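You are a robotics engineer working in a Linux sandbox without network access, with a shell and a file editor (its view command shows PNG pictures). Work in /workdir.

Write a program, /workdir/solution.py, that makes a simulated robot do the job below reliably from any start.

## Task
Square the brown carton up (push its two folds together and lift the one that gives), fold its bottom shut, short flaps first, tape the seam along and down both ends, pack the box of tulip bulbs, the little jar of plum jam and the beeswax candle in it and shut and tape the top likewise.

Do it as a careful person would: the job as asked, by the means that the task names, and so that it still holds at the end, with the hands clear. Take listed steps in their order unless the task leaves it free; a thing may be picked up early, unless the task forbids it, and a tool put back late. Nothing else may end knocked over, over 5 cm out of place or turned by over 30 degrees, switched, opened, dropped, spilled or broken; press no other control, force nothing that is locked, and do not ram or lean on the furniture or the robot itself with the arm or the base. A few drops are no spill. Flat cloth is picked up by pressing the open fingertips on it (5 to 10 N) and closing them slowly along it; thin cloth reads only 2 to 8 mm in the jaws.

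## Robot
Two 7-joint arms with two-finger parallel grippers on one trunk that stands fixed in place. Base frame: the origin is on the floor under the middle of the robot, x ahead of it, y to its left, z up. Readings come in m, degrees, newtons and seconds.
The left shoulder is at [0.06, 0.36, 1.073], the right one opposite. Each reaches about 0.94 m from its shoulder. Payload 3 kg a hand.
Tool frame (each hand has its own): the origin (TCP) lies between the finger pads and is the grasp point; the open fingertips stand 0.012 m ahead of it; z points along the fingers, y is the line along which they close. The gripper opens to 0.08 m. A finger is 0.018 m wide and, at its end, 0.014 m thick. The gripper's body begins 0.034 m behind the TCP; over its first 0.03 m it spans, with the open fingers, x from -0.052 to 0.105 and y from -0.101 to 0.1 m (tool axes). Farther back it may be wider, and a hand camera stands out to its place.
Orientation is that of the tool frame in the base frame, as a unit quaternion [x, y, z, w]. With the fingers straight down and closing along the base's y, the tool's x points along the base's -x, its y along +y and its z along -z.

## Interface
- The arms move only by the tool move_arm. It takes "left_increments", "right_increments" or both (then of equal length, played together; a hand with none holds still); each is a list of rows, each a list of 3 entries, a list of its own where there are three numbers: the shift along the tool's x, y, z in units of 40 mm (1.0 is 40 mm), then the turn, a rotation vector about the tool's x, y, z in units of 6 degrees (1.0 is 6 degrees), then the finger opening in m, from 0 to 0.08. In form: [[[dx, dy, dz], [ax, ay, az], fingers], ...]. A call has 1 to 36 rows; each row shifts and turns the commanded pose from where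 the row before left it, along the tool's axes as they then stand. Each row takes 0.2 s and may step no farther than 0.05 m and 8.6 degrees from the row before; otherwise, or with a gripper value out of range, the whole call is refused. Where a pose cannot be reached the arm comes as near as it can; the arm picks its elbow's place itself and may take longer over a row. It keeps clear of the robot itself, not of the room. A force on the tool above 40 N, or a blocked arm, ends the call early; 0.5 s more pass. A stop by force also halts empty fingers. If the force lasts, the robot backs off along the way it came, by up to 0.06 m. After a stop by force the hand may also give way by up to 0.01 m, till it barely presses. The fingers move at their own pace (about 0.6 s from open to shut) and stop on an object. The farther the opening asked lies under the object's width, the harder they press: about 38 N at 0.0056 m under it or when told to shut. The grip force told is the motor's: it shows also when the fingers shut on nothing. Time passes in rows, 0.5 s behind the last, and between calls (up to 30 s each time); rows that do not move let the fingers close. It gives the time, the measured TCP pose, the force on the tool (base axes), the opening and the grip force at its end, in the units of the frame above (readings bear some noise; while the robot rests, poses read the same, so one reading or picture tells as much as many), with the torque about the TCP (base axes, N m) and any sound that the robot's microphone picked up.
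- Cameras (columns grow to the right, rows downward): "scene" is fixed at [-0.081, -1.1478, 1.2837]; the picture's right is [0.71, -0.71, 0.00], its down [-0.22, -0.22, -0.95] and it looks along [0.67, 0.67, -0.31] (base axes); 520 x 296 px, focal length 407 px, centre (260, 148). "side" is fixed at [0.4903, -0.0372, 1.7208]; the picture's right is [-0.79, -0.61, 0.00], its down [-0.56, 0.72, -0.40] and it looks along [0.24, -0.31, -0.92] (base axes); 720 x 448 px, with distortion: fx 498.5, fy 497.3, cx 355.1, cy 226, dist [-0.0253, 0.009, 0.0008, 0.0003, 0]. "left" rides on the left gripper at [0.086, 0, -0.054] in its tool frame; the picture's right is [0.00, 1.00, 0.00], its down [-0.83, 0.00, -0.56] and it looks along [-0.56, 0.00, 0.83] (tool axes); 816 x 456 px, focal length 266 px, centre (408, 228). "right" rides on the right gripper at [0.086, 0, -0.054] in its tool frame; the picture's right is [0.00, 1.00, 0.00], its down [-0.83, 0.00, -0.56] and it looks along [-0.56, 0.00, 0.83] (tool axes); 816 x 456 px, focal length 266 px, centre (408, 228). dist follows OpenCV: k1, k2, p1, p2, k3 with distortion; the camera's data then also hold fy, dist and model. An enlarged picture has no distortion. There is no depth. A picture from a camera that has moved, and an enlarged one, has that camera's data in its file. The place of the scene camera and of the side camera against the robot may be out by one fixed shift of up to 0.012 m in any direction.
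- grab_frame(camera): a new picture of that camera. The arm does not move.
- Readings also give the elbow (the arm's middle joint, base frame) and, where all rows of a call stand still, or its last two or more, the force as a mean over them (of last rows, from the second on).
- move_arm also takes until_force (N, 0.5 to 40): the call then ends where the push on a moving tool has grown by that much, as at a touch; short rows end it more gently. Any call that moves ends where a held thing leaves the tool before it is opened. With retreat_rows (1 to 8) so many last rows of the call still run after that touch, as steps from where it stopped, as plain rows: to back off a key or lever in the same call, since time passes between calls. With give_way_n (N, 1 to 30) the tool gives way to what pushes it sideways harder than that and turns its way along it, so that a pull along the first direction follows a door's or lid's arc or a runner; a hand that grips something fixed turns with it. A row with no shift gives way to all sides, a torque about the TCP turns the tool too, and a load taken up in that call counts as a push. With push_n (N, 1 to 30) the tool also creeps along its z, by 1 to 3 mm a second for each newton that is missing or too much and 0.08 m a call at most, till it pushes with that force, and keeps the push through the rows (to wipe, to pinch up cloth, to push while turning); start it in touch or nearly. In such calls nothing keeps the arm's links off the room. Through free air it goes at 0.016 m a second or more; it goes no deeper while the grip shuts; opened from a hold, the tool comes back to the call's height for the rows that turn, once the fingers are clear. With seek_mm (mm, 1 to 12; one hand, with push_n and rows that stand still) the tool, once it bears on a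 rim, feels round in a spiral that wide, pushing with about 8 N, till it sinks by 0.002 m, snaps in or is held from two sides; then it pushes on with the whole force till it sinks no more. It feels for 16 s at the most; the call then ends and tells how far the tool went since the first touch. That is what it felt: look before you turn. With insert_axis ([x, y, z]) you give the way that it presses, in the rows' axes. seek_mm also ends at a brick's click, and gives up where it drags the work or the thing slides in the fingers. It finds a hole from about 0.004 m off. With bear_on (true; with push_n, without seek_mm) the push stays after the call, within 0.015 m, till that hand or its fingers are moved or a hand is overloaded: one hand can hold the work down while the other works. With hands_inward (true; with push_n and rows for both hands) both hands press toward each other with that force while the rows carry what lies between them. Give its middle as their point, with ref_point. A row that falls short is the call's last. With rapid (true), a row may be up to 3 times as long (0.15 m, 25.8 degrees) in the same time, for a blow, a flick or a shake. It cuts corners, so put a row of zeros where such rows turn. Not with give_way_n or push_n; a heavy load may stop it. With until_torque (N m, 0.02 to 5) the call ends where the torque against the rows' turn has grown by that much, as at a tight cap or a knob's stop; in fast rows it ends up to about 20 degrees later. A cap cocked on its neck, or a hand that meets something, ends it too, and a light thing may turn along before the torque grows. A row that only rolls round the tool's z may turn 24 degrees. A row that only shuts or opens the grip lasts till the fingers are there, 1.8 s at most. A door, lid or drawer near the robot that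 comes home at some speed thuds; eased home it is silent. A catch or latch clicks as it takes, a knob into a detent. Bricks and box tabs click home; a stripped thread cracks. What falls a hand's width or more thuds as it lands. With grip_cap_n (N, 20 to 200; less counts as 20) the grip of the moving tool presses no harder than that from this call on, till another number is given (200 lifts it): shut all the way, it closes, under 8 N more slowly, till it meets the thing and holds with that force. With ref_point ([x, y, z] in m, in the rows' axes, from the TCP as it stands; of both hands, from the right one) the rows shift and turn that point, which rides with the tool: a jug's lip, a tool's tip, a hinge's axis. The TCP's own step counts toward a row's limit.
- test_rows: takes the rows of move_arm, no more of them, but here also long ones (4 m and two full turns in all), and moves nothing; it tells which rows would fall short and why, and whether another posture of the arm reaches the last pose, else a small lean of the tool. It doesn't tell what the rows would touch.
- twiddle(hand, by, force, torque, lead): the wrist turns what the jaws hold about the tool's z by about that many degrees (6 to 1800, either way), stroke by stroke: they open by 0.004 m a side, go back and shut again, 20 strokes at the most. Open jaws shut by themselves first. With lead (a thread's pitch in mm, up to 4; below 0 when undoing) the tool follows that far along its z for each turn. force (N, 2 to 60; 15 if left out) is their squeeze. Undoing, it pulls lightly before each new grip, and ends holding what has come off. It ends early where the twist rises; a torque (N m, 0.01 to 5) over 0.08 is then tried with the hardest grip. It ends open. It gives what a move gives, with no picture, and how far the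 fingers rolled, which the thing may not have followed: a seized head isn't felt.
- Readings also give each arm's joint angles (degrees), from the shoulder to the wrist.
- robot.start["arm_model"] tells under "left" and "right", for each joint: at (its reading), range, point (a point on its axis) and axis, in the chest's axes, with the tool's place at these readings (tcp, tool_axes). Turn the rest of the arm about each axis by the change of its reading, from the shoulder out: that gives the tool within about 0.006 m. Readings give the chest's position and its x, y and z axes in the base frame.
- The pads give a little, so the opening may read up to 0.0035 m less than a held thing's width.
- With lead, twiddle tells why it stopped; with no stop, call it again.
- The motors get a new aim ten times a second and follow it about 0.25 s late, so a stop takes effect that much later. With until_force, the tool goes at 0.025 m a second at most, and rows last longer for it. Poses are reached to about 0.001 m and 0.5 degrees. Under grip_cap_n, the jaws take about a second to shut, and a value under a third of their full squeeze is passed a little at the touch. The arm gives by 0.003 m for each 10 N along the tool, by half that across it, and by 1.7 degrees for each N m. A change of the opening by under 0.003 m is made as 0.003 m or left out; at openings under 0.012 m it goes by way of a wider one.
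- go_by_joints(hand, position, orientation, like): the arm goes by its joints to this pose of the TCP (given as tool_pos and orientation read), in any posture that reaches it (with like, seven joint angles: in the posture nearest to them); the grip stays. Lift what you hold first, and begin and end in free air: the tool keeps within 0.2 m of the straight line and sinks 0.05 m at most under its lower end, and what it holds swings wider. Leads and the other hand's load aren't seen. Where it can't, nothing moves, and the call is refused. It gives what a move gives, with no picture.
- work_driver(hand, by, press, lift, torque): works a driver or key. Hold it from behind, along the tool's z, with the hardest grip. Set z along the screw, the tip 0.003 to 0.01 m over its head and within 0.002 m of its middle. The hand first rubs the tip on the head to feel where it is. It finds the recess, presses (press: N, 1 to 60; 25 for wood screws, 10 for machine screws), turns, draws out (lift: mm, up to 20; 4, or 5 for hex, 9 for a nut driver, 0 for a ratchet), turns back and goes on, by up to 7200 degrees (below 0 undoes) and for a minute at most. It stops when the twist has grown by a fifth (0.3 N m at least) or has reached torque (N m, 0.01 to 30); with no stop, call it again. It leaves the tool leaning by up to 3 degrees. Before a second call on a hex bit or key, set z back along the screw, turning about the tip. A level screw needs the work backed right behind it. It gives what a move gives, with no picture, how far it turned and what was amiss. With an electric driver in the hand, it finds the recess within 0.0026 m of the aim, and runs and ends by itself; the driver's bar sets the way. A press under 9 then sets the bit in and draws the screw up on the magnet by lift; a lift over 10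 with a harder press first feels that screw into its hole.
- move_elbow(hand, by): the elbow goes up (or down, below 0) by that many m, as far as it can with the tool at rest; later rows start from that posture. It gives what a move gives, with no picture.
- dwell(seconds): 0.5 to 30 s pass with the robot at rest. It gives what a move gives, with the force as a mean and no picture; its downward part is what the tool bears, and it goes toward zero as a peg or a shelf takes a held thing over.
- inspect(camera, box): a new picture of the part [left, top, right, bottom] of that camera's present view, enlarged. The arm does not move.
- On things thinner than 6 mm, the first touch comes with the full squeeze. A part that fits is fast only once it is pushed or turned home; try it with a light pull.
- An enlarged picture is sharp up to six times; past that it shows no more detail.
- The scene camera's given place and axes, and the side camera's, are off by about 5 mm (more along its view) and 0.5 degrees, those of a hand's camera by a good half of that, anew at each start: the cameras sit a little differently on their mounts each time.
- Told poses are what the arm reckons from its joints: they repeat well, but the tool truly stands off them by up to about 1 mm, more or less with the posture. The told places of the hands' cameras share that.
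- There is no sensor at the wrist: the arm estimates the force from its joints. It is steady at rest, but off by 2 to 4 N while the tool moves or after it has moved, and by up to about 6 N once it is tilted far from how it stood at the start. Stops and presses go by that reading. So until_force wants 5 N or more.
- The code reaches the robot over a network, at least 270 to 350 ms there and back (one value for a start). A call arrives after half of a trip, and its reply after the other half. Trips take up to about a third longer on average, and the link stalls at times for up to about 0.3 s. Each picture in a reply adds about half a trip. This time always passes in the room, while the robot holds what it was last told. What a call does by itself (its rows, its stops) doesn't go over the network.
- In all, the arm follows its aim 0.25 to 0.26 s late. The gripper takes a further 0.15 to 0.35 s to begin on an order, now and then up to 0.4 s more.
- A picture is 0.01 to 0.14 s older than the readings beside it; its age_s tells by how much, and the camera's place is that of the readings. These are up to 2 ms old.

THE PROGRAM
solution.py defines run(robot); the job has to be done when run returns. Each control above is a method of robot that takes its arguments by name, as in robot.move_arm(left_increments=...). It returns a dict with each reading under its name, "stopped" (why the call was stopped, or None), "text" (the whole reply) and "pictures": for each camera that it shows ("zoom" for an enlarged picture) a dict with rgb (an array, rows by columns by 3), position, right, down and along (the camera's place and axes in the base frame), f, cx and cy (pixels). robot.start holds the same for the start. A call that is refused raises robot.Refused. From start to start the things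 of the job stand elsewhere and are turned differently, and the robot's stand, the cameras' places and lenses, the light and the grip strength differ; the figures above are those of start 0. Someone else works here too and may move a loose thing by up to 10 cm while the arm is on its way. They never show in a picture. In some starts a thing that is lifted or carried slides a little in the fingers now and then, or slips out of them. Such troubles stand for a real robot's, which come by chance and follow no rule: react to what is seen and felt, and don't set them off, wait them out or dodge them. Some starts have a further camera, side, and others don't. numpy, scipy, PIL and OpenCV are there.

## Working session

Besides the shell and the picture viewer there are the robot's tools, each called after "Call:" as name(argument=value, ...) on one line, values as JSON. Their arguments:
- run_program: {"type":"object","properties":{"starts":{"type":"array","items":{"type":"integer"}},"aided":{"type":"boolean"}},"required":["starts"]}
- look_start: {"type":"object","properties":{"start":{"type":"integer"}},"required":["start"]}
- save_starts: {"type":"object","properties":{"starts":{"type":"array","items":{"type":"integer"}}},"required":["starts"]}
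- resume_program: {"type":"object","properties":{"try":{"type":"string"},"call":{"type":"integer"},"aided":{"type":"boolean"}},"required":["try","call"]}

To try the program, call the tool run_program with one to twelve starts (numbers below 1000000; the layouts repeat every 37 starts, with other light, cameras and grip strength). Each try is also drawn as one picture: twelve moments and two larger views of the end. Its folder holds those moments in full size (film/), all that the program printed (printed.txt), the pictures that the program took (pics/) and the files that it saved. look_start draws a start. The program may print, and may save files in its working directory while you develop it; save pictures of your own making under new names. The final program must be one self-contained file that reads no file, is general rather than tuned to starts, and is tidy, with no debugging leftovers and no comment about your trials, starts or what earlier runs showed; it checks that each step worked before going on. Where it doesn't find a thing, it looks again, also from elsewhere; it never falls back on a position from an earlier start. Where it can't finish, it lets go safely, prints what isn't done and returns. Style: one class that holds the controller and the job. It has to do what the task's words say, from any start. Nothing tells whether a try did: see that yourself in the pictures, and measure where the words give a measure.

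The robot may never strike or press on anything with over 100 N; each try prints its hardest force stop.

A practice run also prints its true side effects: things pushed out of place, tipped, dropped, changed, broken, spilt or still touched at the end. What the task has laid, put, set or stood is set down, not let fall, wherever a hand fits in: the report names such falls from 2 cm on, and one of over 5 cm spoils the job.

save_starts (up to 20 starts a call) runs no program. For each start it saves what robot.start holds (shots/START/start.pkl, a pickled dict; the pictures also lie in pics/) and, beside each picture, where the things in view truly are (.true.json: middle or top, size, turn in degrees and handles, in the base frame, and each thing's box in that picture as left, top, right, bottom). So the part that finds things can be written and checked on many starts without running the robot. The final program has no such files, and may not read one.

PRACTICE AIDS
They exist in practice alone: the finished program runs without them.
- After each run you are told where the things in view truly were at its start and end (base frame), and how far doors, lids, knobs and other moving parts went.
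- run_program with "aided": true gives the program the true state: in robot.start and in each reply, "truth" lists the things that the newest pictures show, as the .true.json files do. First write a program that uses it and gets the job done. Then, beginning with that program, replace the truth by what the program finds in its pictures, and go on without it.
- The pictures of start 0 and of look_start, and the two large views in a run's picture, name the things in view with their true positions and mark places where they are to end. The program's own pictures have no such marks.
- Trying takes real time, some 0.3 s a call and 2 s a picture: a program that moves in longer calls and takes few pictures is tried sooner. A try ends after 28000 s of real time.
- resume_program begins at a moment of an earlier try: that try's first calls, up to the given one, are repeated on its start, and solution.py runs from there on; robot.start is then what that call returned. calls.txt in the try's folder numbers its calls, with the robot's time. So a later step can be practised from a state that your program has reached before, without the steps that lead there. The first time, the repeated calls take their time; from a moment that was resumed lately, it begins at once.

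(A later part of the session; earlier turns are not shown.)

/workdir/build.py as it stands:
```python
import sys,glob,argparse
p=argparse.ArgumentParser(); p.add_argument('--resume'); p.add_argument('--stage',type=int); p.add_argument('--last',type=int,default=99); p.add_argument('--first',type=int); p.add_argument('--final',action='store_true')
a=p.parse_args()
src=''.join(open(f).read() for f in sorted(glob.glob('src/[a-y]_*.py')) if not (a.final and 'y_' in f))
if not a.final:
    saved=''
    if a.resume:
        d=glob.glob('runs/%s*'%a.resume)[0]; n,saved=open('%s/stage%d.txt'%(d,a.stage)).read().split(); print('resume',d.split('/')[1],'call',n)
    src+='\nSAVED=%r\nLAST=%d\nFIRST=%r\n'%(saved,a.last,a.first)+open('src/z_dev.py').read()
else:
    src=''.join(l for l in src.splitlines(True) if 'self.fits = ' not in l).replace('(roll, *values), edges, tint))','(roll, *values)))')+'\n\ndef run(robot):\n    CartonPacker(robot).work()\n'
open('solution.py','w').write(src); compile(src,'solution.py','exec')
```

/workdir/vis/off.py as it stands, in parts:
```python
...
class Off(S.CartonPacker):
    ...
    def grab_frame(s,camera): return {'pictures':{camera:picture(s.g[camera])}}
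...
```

View /workdir/tmp/v.png

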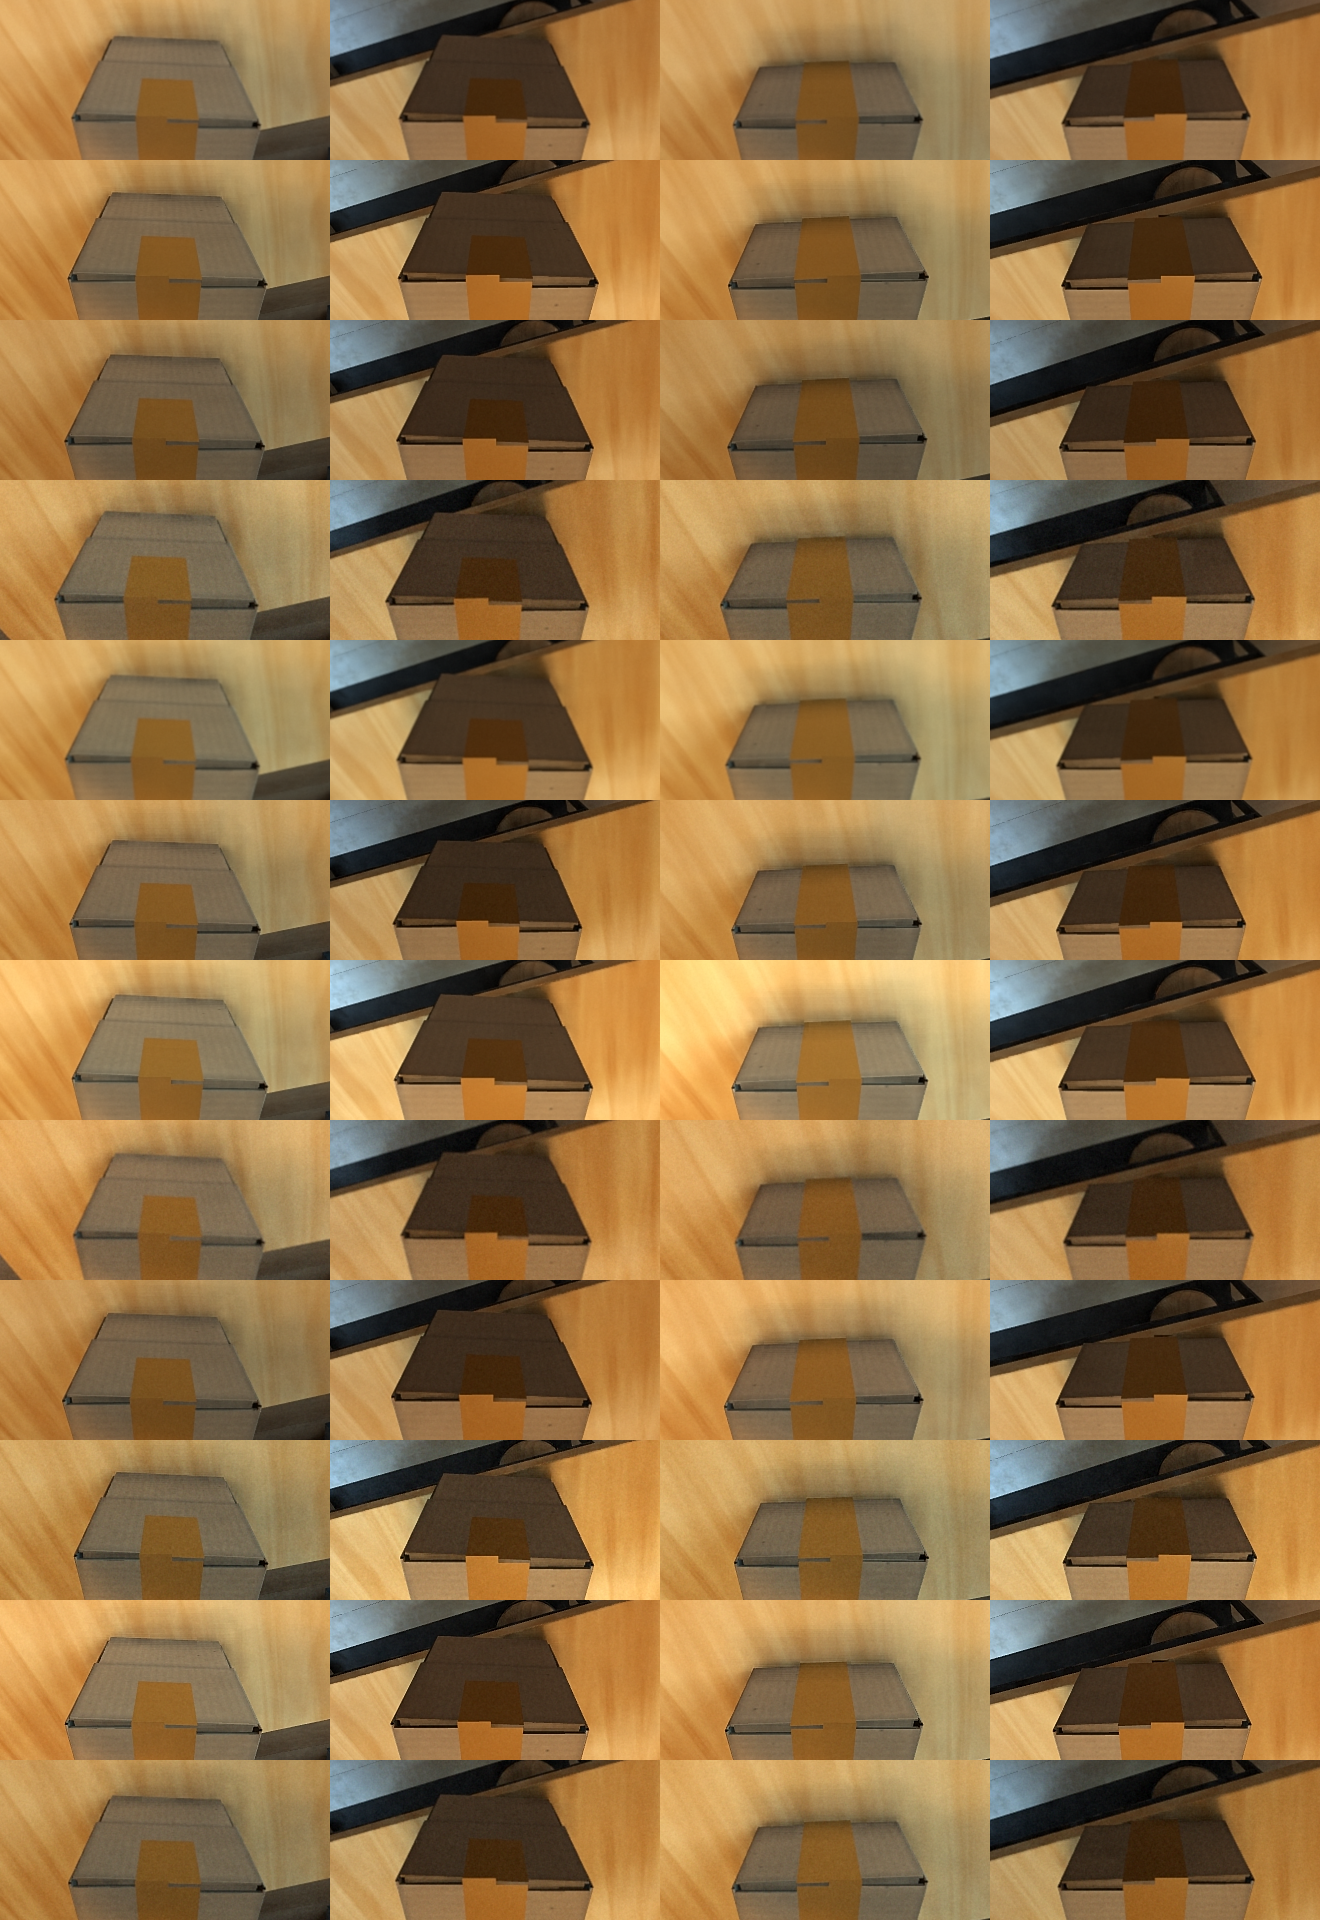

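View /workdir/runs/129_start169/film.png

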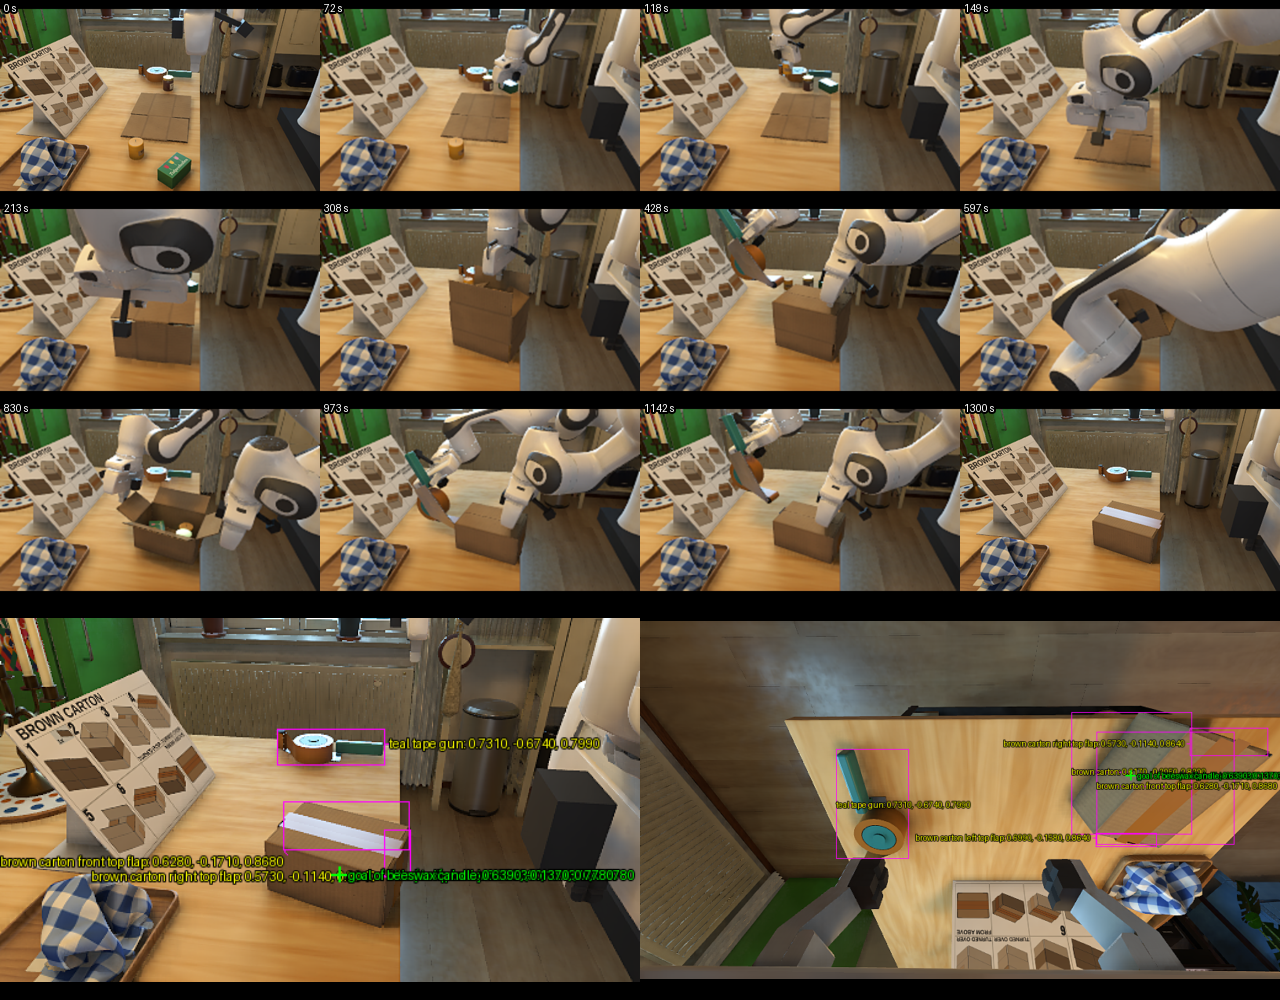

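View /workdir/runs/129_start164/film.png

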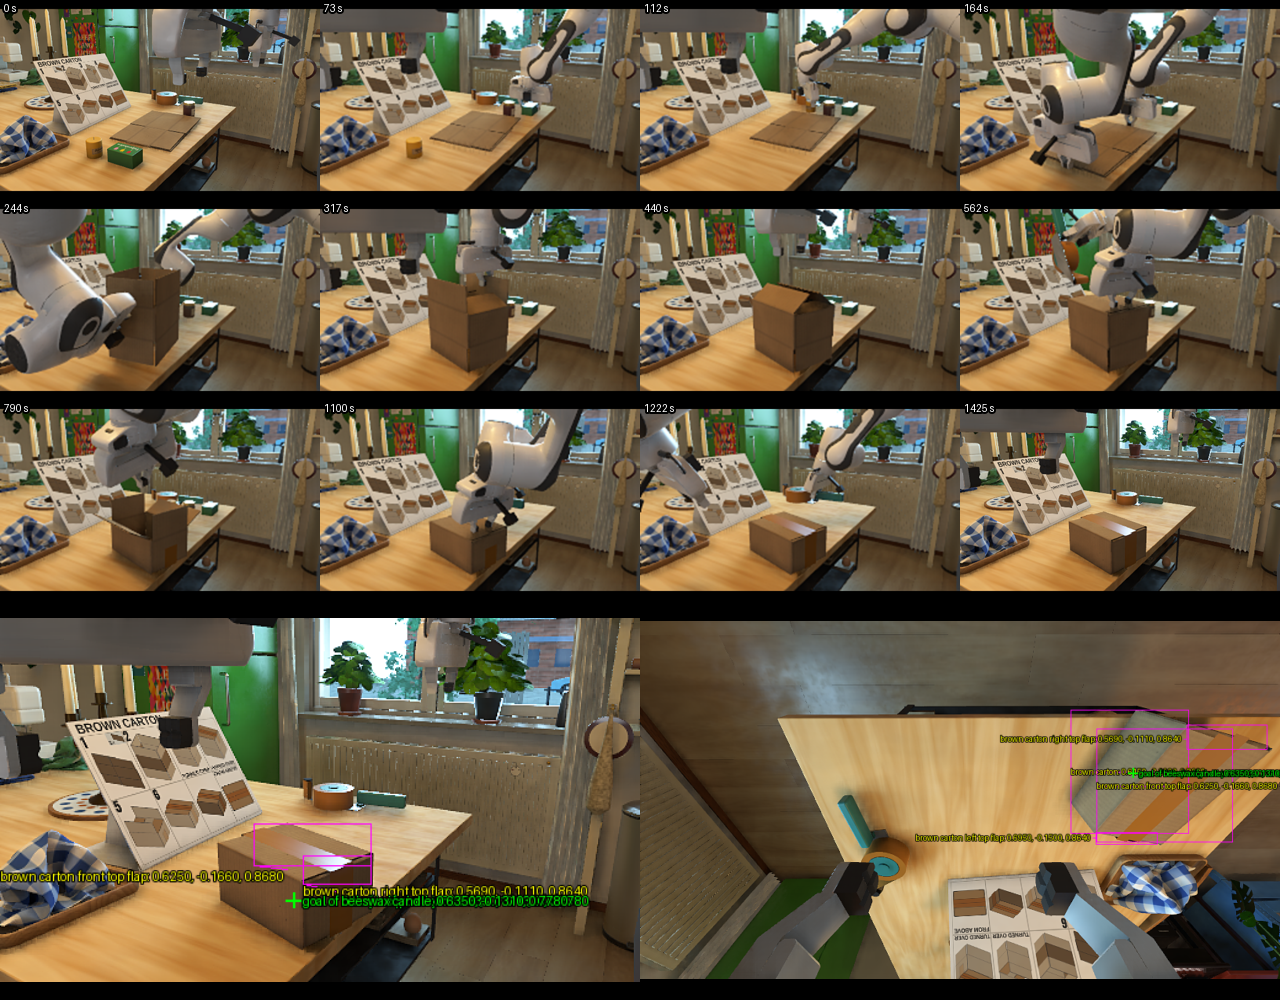

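```bash
cd /workdir && sed -n '335,440p' runs/129_start169/calls.txt | awk '{printf "%s:%s:%s ", $1,$2,substr($4,1,4)}'; echo; ls runs/129_start169/pics/*.png | sed 's/.*\///' | tr '\n' ' '; cat mont.py
```

```text
335:915.1:grab 336:923.5:move 337:923.8:grab 338:934.6:move 339:936.7:move 340:938.8:move 341:940.3:move 342:942.1:move 343:946.6:move 344:954.0:move 345:954.4:test 346:954.8:test 347:955.2:test 348:955.5:test 349:956.0:test 350:957.2:move 351:960.1:move 352:962.4:move 353:964.7:move 354:967.0:move 355:969.1:move 356:971.2:move 357:973.4:move 358:975.5:move 359:977.6:move 360:979.7:move 361:981.9:move 362:984.0:move 363:985.8:move 364:988.3:move 365:990.5:move 366:998.7:move 367:1001.1:move 368:1002.8:move 369:1004.5:move 370:1007.6:move 371:1009.0:move 372:1010.7:move 373:1011.1:grab 374:1019.3:move 375:1020.8:move 376:1024.6:move 377:1025.1:grab 378:1025.7:grab 379:1029.5:move 380:1033.6:move 381:1033.9:grab 382:1034.6:grab 383:1058.8:move 384:1063.4:move 385:1065.7:move 386:1068.0:move 387:1069.3:move 388:1071.2:move 389:1073.2:move 390:1074.9:move 391:1077.0:move 392:1083.2:move 393:1083.6:grab 394:1084.2:grab 395:1090.6:move 396:1090.9:grab 397:1091.5:grab 398:1095.2:move 399:1100.4:move 400:1103.2:move 401:1103.6:grab 402:1112.0:move 403:1112.5:grab 404:1123.5:move 405:1124.9:move 406:1127.0:move 407:1128.3:move 408:1130.2:move 409:1134.6:move 410:1142.0:move 411:1142.4:test 412:1142.8:test 413:1143.2:test 414:1143.6:test 415:1145.1:move 416:1148.0:move 417:1150.3:move 418:1152.6:move 419:1154.9:move 420:1157.0:move 421:1159.1:move 422:1161.2:move 423:1163.3:move 424:1168.0:move 425:1172.1:move 426:1174.6:move 427:1176.8:move 428:1179.1:move 429:1181.2:move 430:1183.7:move 431:1185.6:move 432:1187.3:move 433:1191.3:move 434:1193.2:move 435:1195.7:move 436:1197.4:move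 437:1204.8:move 438:1205.2:test 439:1205.6:test 440:1213.6:move 
000_left.png 000_right.png 000_scene.png 000_side.png 002_left.png 003_right.png 004_left.png 005_right.png 010_right.png 013_right.png 025_right.png 028_right.png 030_right.png 034_right.png 038_right.png 041_right.png 053_right.png 055_right.png 063_right.png 065_left.png 067_right.png 077_right.png 098_left.png 099_right.png 113_left.png 114_right.png 116_left.png 117_right.png 124_left.png 125_right.png 129_right.png 137_left.png 138_right.png 142_left.png 143_right.png 158_left.png 159_right.png 161_left.png 162_right.png 167_right.png 169_right.png 230_right.png 234_left.png 235_right.png 239_right.png 241_right.png 253_left.png 254_right.png 257_left.png 258_right.png 267_left.png 268_right.png 275_left.png 276_right.png 280_right.png 282_right.png 288_left.png 289_right.png 298_left.png 299_right.png 302_right.png 304_right.png 311_left.png 312_right.png 321_left.png 322_right.png 325_right.png 327_right.png 334_left.png 335_right.png 343_left.png 344_right.png 347_left.png 348_right.png 356_left.png 357_right.png 359_left.png 360_right.png 374_left.png 375_right.png 377_left.png 378_right.png 382_right.png 385_right.png 422_right.png 426_left.png 428_right.png 431_left.png 432_right.png 444_left.png 445_right.png 447_left.png 448_right.png 452_right.png 454_right.png 513_right.png 518_left.png 519_right.png 522_right.png 524_right.png import sys
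from PIL import Image, ImageDraw
def mont(files, out, cols=2, w=720):
    ims=[]
    for f in files:
        im=Image.open(f).convert('RGB'); h=int(im.height*w/im.width); im=im.resize((w,h),Image.LANCZOS)
        ImageDraw.Draw(im).text((3,3),f.split('/')[-1],fill=(255,255,0)); ims.append(im)
    rows=[ims[i:i+cols] for i in range(0,len(ims),cols)]
    H=sum(max(i.height for i in r) for r in rows)
    M=Image.new('RGB',(w*cols,H)); y=0
    for r in rows:
        for j,i in enumerate(r): M.paste(i,(j*w,y))
        y+=max(i.height for i in r)
    M.save(out)
if __name__=='__main__':
    mont(sys.argv[4:],sys.argv[1],int(sys.argv[2]),int(sys.argv[3]))
```

```bash
cd /workdir && cat sq lc fl; python3 build.py --last 3
```

```text
#!/bin/bash
for r in /workdir/runs/$1*; do echo "$(basename $r) $(grep "bend_square" $r/log.txt | grep -v "t-1\|>rise" | sed -n '4,9p' | sed -E 's/.*\|R p\([^)]*\) (F\([^)]*\)) (g[0-9.]*)( STOP row [0-9]* \(right hand\): the [a-z]*)?.* (w[-0-9?]*) b.*/\1\2\3 \4;/; s/ \(right hand\): the//' | tr '\n' ' ') end $(grep 'SEE carton' $r/log.txt | tail -1 | grep -o ' w[0-9]* ')"; done
#!/bin/bash
# lc [run-glob|-] [from-regex] [max lines] [width]: compact log
cd /workdir; if [ -z "$1" ] || [ "$1" = "-" ]; then ds=$(ls -d runs/* | tail -1); else ds=$(ls -d runs/$1); fi
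for d in $ds; do echo $d $(date +%H:%M); sed -n "/${2:-.}/,\$p" $d/log.txt | grep -v '   err\| t-1 ' | sed 's/ >> .*//;s/approached as far as the arm can: //;s/ (1 is at the shoulder)//;s/h([-0-9 ]*)//;s/(right hand): the //;s/; the commanded pose.*TXT/ /;s/; the commanded pose[a-z ]*//;s/ cpu.*//;s/force on the tool changed by as much as was asked[a-z; ]*/touch /' | head -${3:-60} | cut -c1-${4:-170}; done
#!/bin/bash
# fl rundir-prefix [B] [max]: context of first failures
cd /workdir; for d in $(ls -d runs/$1*); do echo "== $d $(grep '^===' $d/log.txt | tail -1) G:$(grep -o ' G[0-9]* ' $d/log.txt | sort | uniq -c | sort -rn | head -1 | awk '{print $2}')"; grep -v '   err' $d/log.txt | sed 's/ >> .*//;s/approached as far as the arm can: //;s/ (1 is at the shoulder)//;s/h([-0-9 ]*)//;s/; the commanded pose is now th//' | grep -E -m${3:-3} -B${2:-1} 'FAILED|JUMP|MOVED|GOBY' | cut -c1-${4:-220}; done
```

Call:
run_program(starts=[149,163], aided=true)

```text
start 149: the program ran to its end; ended at 214 s after 80 calls; force stops 0; side effects: none; picture: runs/130_start149/film.png
truly, at the start (base frame, m): brown carton middle [0.708, -0.217, 0.772], turned -102.0 degrees; box of tulip bulbs middle [0.594, -0.022, 0.791], turned 125.0 degrees; brown carton inside top [0.667, -0.208, 0.843], turned -102.0 degrees; little jar of plum jam middle [0.716, -0.522, 0.804], turned -94.0 degrees; beeswax candle middle [0.737, -0.052, 0.797], turned -83.0 degrees; brown carton back bottom flap middle [0.597, -0.336, 0.781], turned to 0.0 degrees (shut 90.0, open 0.0); brown carton right bottom flap middle [0.595, -0.367, 0.774], turned to -0.0 degrees (shut 90.0, open 0.0); brown carton right wall middle [0.673, -0.383, 0.774], turned to 2.0 degrees (shut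 90.0, open 0.0); brown carton back wall middle [0.679, -0.353, 0.781], turned to 178.0 degrees (shut 90.0, open 0.0); brown carton front bottom flap middle [0.626, -0.199, 0.772], turned to 0.0 degrees (shut 90.0, open 0.0); brown carton left bottom flap middle [0.636, -0.171, 0.778], turned to 0.0 degrees (shut 90.0, open 0.0); light swift arm middle [0.602, -0.475, 0.679], turned -90.0 degrees
truly, at the end (base frame, m): brown carton middle [0.676, -0.117, 0.772], turned -90.0 degrees; box of tulip bulbs middle [0.599, -0.529, 0.791], turned 0.0 degrees; brown carton inside top [0.634, -0.117, 0.843], turned -90.0 degrees; little jar of plum jam middle [0.716, -0.522, 0.804], turned -94.0 degrees; beeswax candle middle [0.801, -0.555, 0.797], turned -68.0 degrees; brown carton right bottom flap middle [0.596, -0.219, 0.843], turned to 0.0 degrees (shut 90.0, open 0.0); brown carton right wall middle [0.676, -0.22, 0.844], turned to 88.9 degrees (shut 90.0, open 0.0); brown carton back bottom flap middle [0.592, -0.119, 0.915], turned to 0.0 degrees (shut 90.0, open 0.0); light swift arm middle [0.602, -0.475, 0.679], turned -90.0 degrees; brown carton right top flap middle [0.756, -0.22, 0.843], turned to 0.0 degrees (shut 90.0, open 0.0); brown carton back wall middle [0.676, -0.119, 0.915], turned to 91.1 degrees (shut 90.0, open 0.0); brown carton left bottom flap middle [0.597, -0.016, 0.844], turned to -0.0 degrees (shut 90.0, open 0.0)
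truly, parts that move: brown carton back bottom flap turns from 90 (shut) to 0 (open) degrees: 0 at the start, 0 to 0 on the way, 0 at the end; brown carton right bottom flap turns from 90 (shut) to 0 (open) degrees: -0 at the start, -0 to -0 on the way, 0 at the end; brown carton right wall turns from 90 (shut) to 0 (open) degrees: 2 at the start, 2 to 135 on the way, 88.9 at the end; brown carton back wall turns from 90 (shut) to 0 (open) degrees: 178 at the start, 45 to 178 on the way, 91.1 at the end; brown carton front bottom flap turns from 90 (shut) to 0 (open) degrees: 0 at the start, 0 to 0 on the way, 0 at the end; brown carton left bottom flap turns from 90 (shut) to 0 (open) degrees: 0 at the start, 0 to 0 on the way, -0 at the end; brown carton left wall turns from 90 (shut) to 0 (open) degrees: 2 at the start, 2 to 135 on the way, 88.9 at the end; brown carton back top flap turns from 90 (shut) to 0 (open) degrees: 0 at the start, 0 to 0 on the way, 0 at the end

start 163: the program ran to its end; ended at 199 s after 70 calls; force stops 0; side effects: none; picture: runs/130_start163/film.png
truly, at the start (base frame, m): brown carton middle [0.69, -0.28, 0.772], turned -90.0 degrees; box of tulip bulbs middle [0.629, -0.051, 0.791], turned 131.0 degrees; brown carton inside top [0.648, -0.28, 0.843], turned -90.0 degrees; little jar of plum jam middle [0.69, -0.595, 0.804], turned -90.0 degrees; beeswax candle middle [0.73, -0.1, 0.797], turned -90.0 degrees; brown carton back bottom flap middle [0.607, -0.42, 0.781], turned to 0.0 degrees (shut 90.0, open 0.0); brown carton right bottom flap middle [0.611, -0.45, 0.774], turned to -0.0 degrees (shut 90.0, open 0.0); brown carton left bottom flap middle [0.611, -0.25, 0.778], turned to 0.0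 degrees (shut 90.0, open 0.0); brown carton left wall middle [0.69, -0.25, 0.778], turned to 2.0 degrees (shut 90.0, open 0.0); brown carton back wall middle [0.69, -0.42, 0.781], turned to 178.0 degrees (shut 90.0, open 0.0); brown carton right wall middle [0.69, -0.45, 0.774], turned to 2.0 degrees (shut 90.0, open 0.0); brown carton front bottom flap middle [0.607, -0.28, 0.772], turned to 0.0 degrees (shut 90.0, open 0.0); brown carton left top flap middle [0.77, -0.25, 0.778], turned to 0.0 degrees (shut 90.0, open 0.0); brown carton front top flap middle [0.774, -0.28, 0.772], turned to 0.0 degrees (shut 90.0, open 0.0)
truly, at the end (base frame, m): brown carton middle [0.678, -0.128, 0.772], turned -91.0 degrees; box of tulip bulbs middle [0.589, -0.614, 0.791], turned 135.0 degrees; brown carton inside top [0.636, -0.127, 0.843], turned -91.0 degrees; little jar of plum jam middle [0.69, -0.595, 0.804], turned -90.0 degrees; beeswax candle middle [0.78, -0.594, 0.797], turned -165.0 degrees; brown carton right bottom flap middle [0.596, -0.229, 0.843], turned to -0.0 degrees (shut 90.0, open 0.0); brown carton right wall middle [0.676, -0.23, 0.844], turned to 89.4 degrees (shut 90.0, open 0.0); brown carton back bottom flap middle [0.594, -0.128, 0.915], turned to 0.0 degrees (shut 90.0, open 0.0); brown carton right top flap middle [0.756, -0.231, 0.843], turned to -0.0 degrees (shut 90.0, open 0.0); brown carton back wall middle [0.678, -0.129, 0.915], turned to 90.6 degrees (shut 90.0, open 0.0); light swift arm middle [0.602, -0.525, 0.679], turned -90.0 degrees; brown carton left bottom flap middle [0.599, -0.025, 0.844], turned to 0.0 degrees (shut 90.0, open 0.0); teal tape gun middle [0.731, -0.725, 0.799], turned 0.0 degrees
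truly, parts that move: brown carton back bottom flap turns from 90 (shut) to 0 (open) degrees: 0 at the start, 0 to 0 on the way, 0 at the end; brown carton right bottom flap turns from 90 (shut) to 0 (open) degrees: -0 at the start, -0 to -0 on the way, -0 at the end; brown carton left bottom flap turns from 90 (shut) to 0 (open) degrees: 0 at the start, 0 to 0 on the way, 0 at the end; brown carton left wall turns from 90 (shut) to 0 (open) degrees: 2 at the start, 2 to 135 on the way, 89.4 at the end; brown carton back wall turns from 90 (shut) to 0 (open) degrees: 178 at the start, 45 to 178 on the way, 90.6 at the end; brown carton right wall turns from 90 (shut) to 0 (open) degrees: 2 at the start, 2 to 135 on the way, 89.4 at the end; brown carton front bottom flap turns from 90 (shut) to 0 (open) degrees: 0 at the start, 0 to 0 on the way, 0 at the end; brown carton left top flap turns from 90 (shut) to 0 (open) degrees: 0 at the start, 0 to 0 on the way, 0 at the end
```

```bash
cd /workdir && cp tmp/final_6.py solution.py; ./sq 130; for r in 129_start163 122_start149; do echo $r; sed -n '55,150p' runs/$r/calls.txt | awk '{printf "%s:%s:%s ", $1,$2,substr($4,1,1)}'; echo; done; grep -v '   err' runs/130_start163/log.txt | sed -n '/square the carton/,$p' | cut -c1-200
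```

```text
130_start149 F(-1 -5 2)g15.2 w32; F(0 -2 0)g19.2 w44; F(0 -7 3)g25.5 w52; F(-0 -4 5)g26.3 w74; F(0 1 11)g25.2 w108; #70 t191 square_up>bend_square |L p(678 76 831) F(0 0 -3) g0.0 STOP row 3 held thing left the tool; the commanded pose is now the >> (677 -103 772) y-90.0 t0 w107 b[-0 0 0 0]  end  w89 
130_start163 F(4 -3 4)g14.7 w32; F(5 -1 1)g18.3 w45; F(4 -5 1)g23.1 w58; F(5 -4 8)g25.6 w73; F(2 1 16)g27.4 w107; #60 t177 square_up>bend_square |L p(680 76 1036) F(0 1 -1) g0.0 >> (678 -117 772) y-91.0 t0 w107 b[0 -0 0 0]  end  w89 
129_start163
55:215.7:m 56:217.2:m 57:219.1:m 58:223.5:m 59:223.9:g 60:224.5:g 61:257.3:m 62:263.6:m 63:263.9:g 64:266.6:m 65:267.0:g 66:270.9:m 67:272.9:m 68:274.8:m 69:283.9:m 70:285.6:m 71:288.5:m 72:289.8:m 73:291.4:m 74:291.8:g 75:295.5:m 76:295.9:g 77:299.6:m 78:301.5:m 79:306.6:m 80:308.3:m 81:309.8:m 82:310.1:g 83:315.4:m 84:315.8:g 85:316.5:g 86:321.2:m 87:324.0:m 88:327.7:m 89:334.4:m 90:337.1:m 91:338.5:m 92:342.6:m 93:343.0:g 94:346.9:m 95:348.3:m 96:349.8:m 97:351.1:m 98:353.6:m 99:355.7:m 100:357.9:m 101:359.8:m 102:361.2:m 103:363.5:m 104:367.4:m 105:367.7:g 106:368.3:g 107:401.4:m 108:405.0:m 109:405.3:g 110:405.9:g 111:410.4:m 112:413.4:m 113:419.1:m 114:421.8:m 115:423.2:m 116:427.3:m 117:427.7:g 118:431.2:m 119:432.6:m 120:434.1:m 121:435.4:m 122:436.8:m 123:438.8:m 124:441.0:m 125:445.0:m 126:447.4:m 127:450.2:m 128:451.4:m 129:453.1:m 130:454.7:m 131:456.5:m 132:460.3:m 133:462.7:m 134:463.1:g 135:463.8:g 136:473.1:m 137:475.4:m 138:477.6:m 139:479.1:m 140:487.2:m 141:488.3:m 142:490.5:m 143:492.2:m 144:494.3:m 145:502.0:m 146:502.3:g 147:502.9:g 148:511.7:m 149:512.0:g 150:512.6:g 
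122_start149
55:160.4:m 56:164.0:m 57:170.6:m 58:173.2:m 59:174.6:m 60:178.5:m 61:178.8:g 62:182.6:m 63:184.0:m 64:185.4:m 65:186.7:m 66:189.2:m 67:191.2:m 68:193.1:m 69:194.9:m 70:196.3:m 71:198.6:m 72:202.3:m 73:202.6:g 74:203.2:g 75:235.9:m 76:239.7:m 77:240.0:g 78:240.6:g 79:245.2:m 80:248.2:m 81:253.8:m 82:256.4:m 83:257.8:m 84:261.8:m 85:262.1:g 86:265.4:m 87:266.9:m 88:269.1:m 89:270.3:m 90:272.2:m 91:274.4:m 92:276.2:m 93:279.6:m 94:280.8:m 95:283.4:m 96:286.0:m 97:287.6:m 98:289.1:m 99:290.7:m 100:294.5:m 101:296.1:m 102:296.4:g 103:297.0:g 104:305.9:m 105:308.2:m 106:310.4:m 107:311.7:m 108:319.8:m 109:320.8:m 110:323.0:m 111:324.6:m 112:326.6:m 113:334.4:m 114:334.6:g 115:335.1:g 116:344.0:m 117:344.3:g 118:344.9:g 119:350.7:m 120:355.1:m 121:358.4:m 122:359.5:m 123:363.2:m 124:363.5:g 125:364.1:g 126:371.3:m 127:377.1:m 128:377.3:g 129:381.5:m 130:384.8:m 131:389.2:m 132:390.6:m 133:391.8:m 134:396.0:m 135:396.3:g 136:396.8:g 137:403.1:m 138:405.3:m 139:405.6:g 140:406.1:g 141:410.9:m 142:415.1:m 143:416.7:m 144:418.3:m 145:423.7:m 146:426.1:m 147:428.8:m 148:430.4:m 149:436.2:m 150:439.8:m 
=== stage 2 square the carton up call 32 real 131
#33 t110 travel>swing |R p(690 -350 932) F(2 -0 0) g79.9 >> (690 -280 772) y-90.0 t0 w2 b[0 -0 0 0]
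#34 t-1 approach>find_carton
SEE carton True best0 q0.31 L3450 (691 -350) -90.1 w2 [] ERR(0.9 -0.0) -0.1 w0.5 [] cpu0.1
#35 t113 square_up>lay_flat |R p(690 -351 801) F(4 0 0) g79.9 >> (690 -280 772) y-90.0 t0 w2 b[0 -0 0 0]
#36 t115 square_up>lay_flat |R p(689 -351 796) F(-2 -1 18) g79.9 >> (691 -280 772) y-90.0 t0 w2 b[0 -0 0 0]
#37 t120 square_up>lay_flat |R p(676 -183 796) F(3 -6 17) g79.9 >> (679 -118 772) y-91.0 t0 w2 b[0 -0 0 0]
#38 t122 square_up>lay_flat |R p(672 -180 910) F(4 0 -1) g79.9 >> (677 -117 772) y-91.0 t0 w2 b[0 -0 0 0]
#39 t124 lay_flat>rise |R p(672 -180 1010) F(2 -0 -1) g79.9 >> (677 -117 772) y-91.0 t0 w2 b[0 -0 0 0]
#40 t-1 lay_flat>find_carton
SEE carton True best1 q0.34 L2830 (677 -187) -90.8 w3 [] ERR(0.5 -0.5) -0.0 w0.8 [] cpu0.1
#41 t128 travel>swing |L p(679 9 903) F(2 1 -1) g0.0 |R p(672 -387 908) F(2 0 -0) g0.0 >> (677 -117 772) y-91.0 t0 w2 b[0 -0 0 0]
#42 t-1 approach>find_carton
#43 t-1 approach>find_carton
SEE carton True best0 q0.37 L4245 (676 -188) -90.8 w3 [] ERR(0.3 -1.1) 0.0 w0.7 [] cpu0.3
#44 t134 square_up>push_folds |L p(679 11 795) F(2 -1 0) g0.0 |R p(674 -386 800) F(2 1 3) g0.0 >> (677 -117 772) y-91.0 t0 w2 b[0 -0 0 0]
#45 t137 square_up>push_folds |L p(680 -8 783) F(0 13 1) g0.0 |R p(674 -368 788) F(3 -10 -1) g0.0 >> (678 -118 772) y-91.0 t0 w2 b[0 -0 0 0]
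#46 t141 square_up>push_folds |L p(682 -9 783) F(-0 24 4) g0.0 |R p(675 -363 821) F(2 -22 4) g0.0 >> (679 -118 772) y-91.0 t0 w15 b[0 -0 0 0]
#47 t148 square_up>push_folds |L p(680 -0 786) F(2 8 -2) g0.0 |R p(677 -239 926) F(1 -7 17) g0.0 >> (678 -116 776) y-91.0 t3 w86 b[0 -0 0 0]
#48 t150 square_up>push_folds |R p(674 -352 870) F(4 1 0) g0.0 >> (677 -120 772) y-91.0 t0 w33 b[0 -0 0 0]
#49 t152 bend_square>rise |R p(674 -353 969) F(2 1 0) g0.0 >> (677 -120 772) y-91.0 t0 w33 b[0 -0 0 0]
#50 t156 travel>swing |R p(674 -374 986) F(4 -1 2) g21.0 >> (677 -120 772) y-91.0 t0 w33 b[0 -0 0 0]
#51 t-1 bend_square>find_carton
SEE carton True best0 q0.34 L2558 (676 -193) -90.7 w34 [] ERR(-0.2 -3.0) 0.1 w0.6 [] cpu0.4
#52 t160 square_up>bend_square |R p(674 -358 861) F(5 -1 3) g26.0 >> (677 -120 772) y-91.0 t0 w33 b[0 -0 0 0]
#53 t161 square_up>bend_square |R p(674 -338 855) F(4 1 2) g26.0 >> (677 -120 772) y-91.0 t0 w33 b[0 -0 0 0]
#54 t163 bend_square>grip |R p(674 -338 855) F(4 1 2) g14.6 >> (677 -120 772) y-91.0 t0 w33 b[0 -0 0 0]
#55 t164 square_up>bend_square |R p(674 -333 854) F(4 -3 4) g14.7 >> (677 -114 772) y-91.0 t0 w32 b[0 -0 0 0]
#56 t166 square_up>bend_square |R p(674 -314 877) F(5 -1 1) g18.3 >> (677 -115 772) y-91.0 t0 w45 b[0 -0 0 0]
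#57 t168 square_up>bend_square |R p(674 -288 896) F(4 -5 1) g23.1 >> (677 -116 772) y-91.0 t0 w58 b[0 -0 0 0]
#58 t170 square_up>bend_square |R p(675 -258 910) F(5 -4 8) g25.6 >> (677 -117 772) y-91.0 t0 w73 b[0 -0 0 0]
#59 t174 square_up>bend_square |L p(679 37 786) F(1 2 -0) g0.0 |R p(677 -179 913) F(2 1 16) g27.4 >> (678 -117 772) y-91.0 t0 w107 b[0 -0 0 0]
#60 t177 square_up>bend_square |L p(680 76 1036) F(0 1 -1) g0.0 >> (678 -117 772) y-91.0 t0 w107 b[0 -0 0 0]
#61 t179 square_up>bend_square |R p(676 -143 894) F(1 0 1) g23.2 STOP row 8 (right hand): the held thing left the tool; the commanded pose is now the >> (676 -124 772) y-91.0 t0 w128 b[0 -0 0 0]
#62 t181 square_up>bend_square |R p(676 -143 892) F(2 2 3) g23.7 >> (677 -125 772) y-91.0 t0 w129 b[0 -0 0 0]
#63 t182 square_up>bend_square |R p(676 -136 887) F(2 -2 4) g23.4 >> (677 -125 772) y-91.0 t0 w133 b[0 -0 0 0]
#64 t184 square_up>bend_square |R p(678 -131 883) F(1 -4 8) g23.1 >> (678 -125 772) y-90.0 t0 w135 b[0 -0 0 0]
#65 t186 square_up>bend_square |R p(679 -127 883) F(-0 -8 20) g23.0 >> (680 -121 772) y-91.0 t0 w135 b[0 -0 0 0]
#66 t189 square_up>bend_square |R p(675 -288 917) F(4 -1 3) g23.0 >> (678 -128 772) y-91.0 t0 w89 b[0 -0 0 0]
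#67 t191 square_up>bend_square |R p(674 -348 1026) F(4 -1 2) g23.0 >> (678 -128 772) y-91.0 t0 w89 b[0 -0 0 0]
#68 t-1 bend_square>find_carton
#69 t-1 bend_square>find_carton
SEE carton True best0 q0.40 L5139 (676 -199) -91.0 w89 [] ERR(-1.0 -1.4) -0.2 w-0.0 [] cpu0.8
=== end 69
#70 t199 travel>swing |L p(450 300 1100) F(1 -1 0) g79.9 |R p(530 -480 1098) F(2 -1 2) g79.8 >> (678 -128 772) y-91.0 t0 w89 b[0 -0 ? 0]
```

```bash
cd /workdir && cat > solution.py <<'EOF'
def run(robot):
    r = robot.start
    for cam in ('right', 'scene', 'left'):
        p = robot.grab_frame(camera=cam)
        print([(t['name'][6:], t['centre'], t.get('now'), t.get('yaw'), t.get('tilt')) for t in p.get('truth', []) if t['name'] in ('brown carton', 'brown carton right wall', 'brown carton left wall', 'brown carton back wall')])
    print(r['text'])
EOF
```

```text
(no output)
```

Call:
resume_program(try="129_start163", call=100, aided=true)

```text
start 163: the program ran to its end; ended at 360 s after 3 calls; force stops 1, the hardest at 40 N; side effects: pc carton right is still touched; pc carton back is still touched; pc carton left is still touched; picture: runs/131_start163/film.png
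truly, at the start (base frame, m): brown carton middle [0.69, -0.28, 0.772], turned -90.0 degrees; box of tulip bulbs middle [0.629, -0.051, 0.791], turned 131.0 degrees; brown carton inside top [0.648, -0.28, 0.843], turned -90.0 degrees; little jar of plum jam middle [0.69, -0.595, 0.804], turned -90.0 degrees; beeswax candle middle [0.73, -0.1, 0.797], turned -90.0 degrees; brown carton back bottom flap middle [0.607, -0.42, 0.781], turned to 0.0 degrees (shut 90.0, open 0.0); brown carton right bottom flap middle [0.611, -0.45, 0.774], turned to -0.0 degrees (shut 90.0, open 0.0); brown carton left bottom flap middle [0.611, -0.25, 0.778], turned to 0.0 degrees (shut 90.0, open 0.0); brown carton left wall middle [0.69, -0.25, 0.778], turned to 2.0 degrees (shut 90.0, open 0.0); brown carton back wall middle [0.69, -0.42, 0.781], turned to 178.0 degrees (shut 90.0, open 0.0); brown carton right wall middle [0.69, -0.45, 0.774], turned to 2.0 degrees (shut 90.0, open 0.0); brown carton front bottom flap middle [0.607, -0.28, 0.772], turned to 0.0 degrees (shut 90.0, open 0.0); brown carton left top flap middle [0.77, -0.25, 0.778], turned to 0.0 degrees (shut 90.0, open 0.0); brown carton front top flap middle [0.774, -0.28, 0.772], turned to 0.0 degrees (shut 90.0, open 0.0)
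truly, at the end (base frame, m): brown carton middle [0.674, -0.113, 0.772], turned -89.0 degrees; box of tulip bulbs middle [0.591, -0.604, 0.791], turned 180.0 degrees; brown carton inside top [0.632, -0.114, 0.843], turned -89.0 degrees; little jar of plum jam middle [0.69, -0.595, 0.804], turned -90.0 degrees; beeswax candle middle [0.779, -0.594, 0.797], turned -162.0 degrees; brown carton left wall middle [0.673, -0.032, 0.841], turned to 73.0 degrees (shut 90.0, open 0.0); brown carton right wall middle [0.677, -0.235, 0.84], turned to 73.0 degrees (shut 90.0, open 0.0); brown carton back wall middle [0.675, -0.154, 0.909], turned to 107.0 degrees (shut 90.0, open 0.0); brown carton left top flap middle [0.752, -0.03, 0.841], turned to 0.0 degrees (shut 90.0, open 0.0); brown carton left bottom flap middle [0.593, -0.034, 0.841], turned to 0.0 degrees (shut 90.0, open 0.0); brown carton right bottom flap middle [0.597, -0.237, 0.84], turned to -0.0 degrees (shut 90.0, open 0.0); brown carton right top flap middle [0.757, -0.234, 0.84], turned to -0.0 degrees (shut 90.0, open 0.0); brown carton back bottom flap middle [0.591, -0.156, 0.909], turned to 0.0 degrees (shut 90.0, open 0.0); brown carton back top flap middle [0.759, -0.152, 0.909], turned to 0.0 degrees (shut 90.0, open 0.0); brown carton front top flap middle [0.758, -0.111, 0.772], turned to 0.0 degrees (shut 90.0, open 0.0); brown carton front bottom flap middle [0.591, -0.115, 0.772], turned to 0.0 degrees (shut 90.0, open 0.0)
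truly, parts that move: brown carton back bottom flap turns from 90 (shut) to 0 (open) degrees: 0 at the start, 0 to 0 on the way, 0 at the end; brown carton right bottom flap turns from 90 (shut) to 0 (open) degrees: -0 at the start, -0 to -0 on the way, -0 at the end; brown carton left bottom flap turns from 90 (shut) to 0 (open) degrees: 0 at the start, 0 to 0 on the way, 0 at the end; brown carton left wall turns from 90 (shut) to 0 (open) degrees: 2 at the start, 2 to 86.2 on the way, 73 at the end; brown carton back wall turns from 90 (shut) to 0 (open) degrees: 178 at the start, 93.8 to 178 on the way, 107 at the end; brown carton right wall turns from 90 (shut) to 0 (open) degrees: 2 at the start, 2 to 86.2 on the way, 73 at the end; brown carton front bottom flap turns from 90 (shut) to 0 (open) degrees: 0 at the start, 0 to 0 on the way, 0 at the end; brown carton left top flap turns from 90 (shut) to 0 (open) degrees: 0 at the start, 0 to 0 on the way, 0 at the end
[('carton', [0.674, -0.113, 0.772], None, -89.0, 0), ('carton left wall', [0.673, -0.032, 0.841], 73.0, None, None), ('carton right wall', [0.677, -0.235, 0.84], 73.0, None, None), ('carton back wall', [0.675, -0.154, 0.909], 107.0, None, None)]
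[('carton', [0.674, -0.113, 0.772], None, -89.0, 0), ('carton left wall', [0.673, -0.032, 0.841], 73.0, None, None), ('carton right wall', [0.677, -0.235, 0.84], 73.0, None, None), ('carton back wall', [0.675, -0.154, 0.909], 107.0, None, None)]
[('carton', [0.674, -0.113, 0.772], None, -89.0, 0), ('carton left wall', [0.673, -0.032, 0.841], 73.0, None, None), ('carton right wall', [0.677, -0.235, 0.84], 73.0, None, None), ('carton back wall', [0.675, -0.154, 0.909], 107.0, None, None)]
t: 357.9
left_tool_pos: [0.6725, 0.0019, 0.7861]
left_orientation: [0.673, 0.693, -0.182, 0.185]
left_wrist_force: [-0.2, 3.8, -0.6]
left_torque: [-0.23, -0.13, 0.21]
left_finger_gap: 0.0
left_gripper_force: 16.6
left_joint angles: [4.5, 51.2, 26.1, 96.9, 19.1, 24.8, -85.4]
left_elbow: [0.3492, 0.3009, 1.213]
right_tool_pos: [0.6776, -0.2544, 0.9096]
right_orientation: [-0.009, 0.909, 0.416, -0.001]
right_wrist_force: [4.4, -1.2, 6.9]
right_torque: [-0.41, 0.43, 0.91]
right_finger_gap: 0.0255
right_gripper_force: 4.8
right_joint angles: [-4.5, 29.3, 3.3, 107.2, 56.6, 62.1, -39.2]
right_elbow: [0.2862, -0.373, 1.308]
right joints allow a turn about the tool's z of: [160.0, -230.0]
chest position: [0.0, 0.0, 1.073]
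chest axes: [[1.0, 0.0, 0.0001], [0.0, 1.0, 0.0], [-0.0001, 0.0, 1.0]]
stops so far: 1, the hardest at 40 N
stopped in row 6 (right hand): the force on the tool passed its limit at 40 N (the readings are from after the stop); the commanded pose is now the measured one
```

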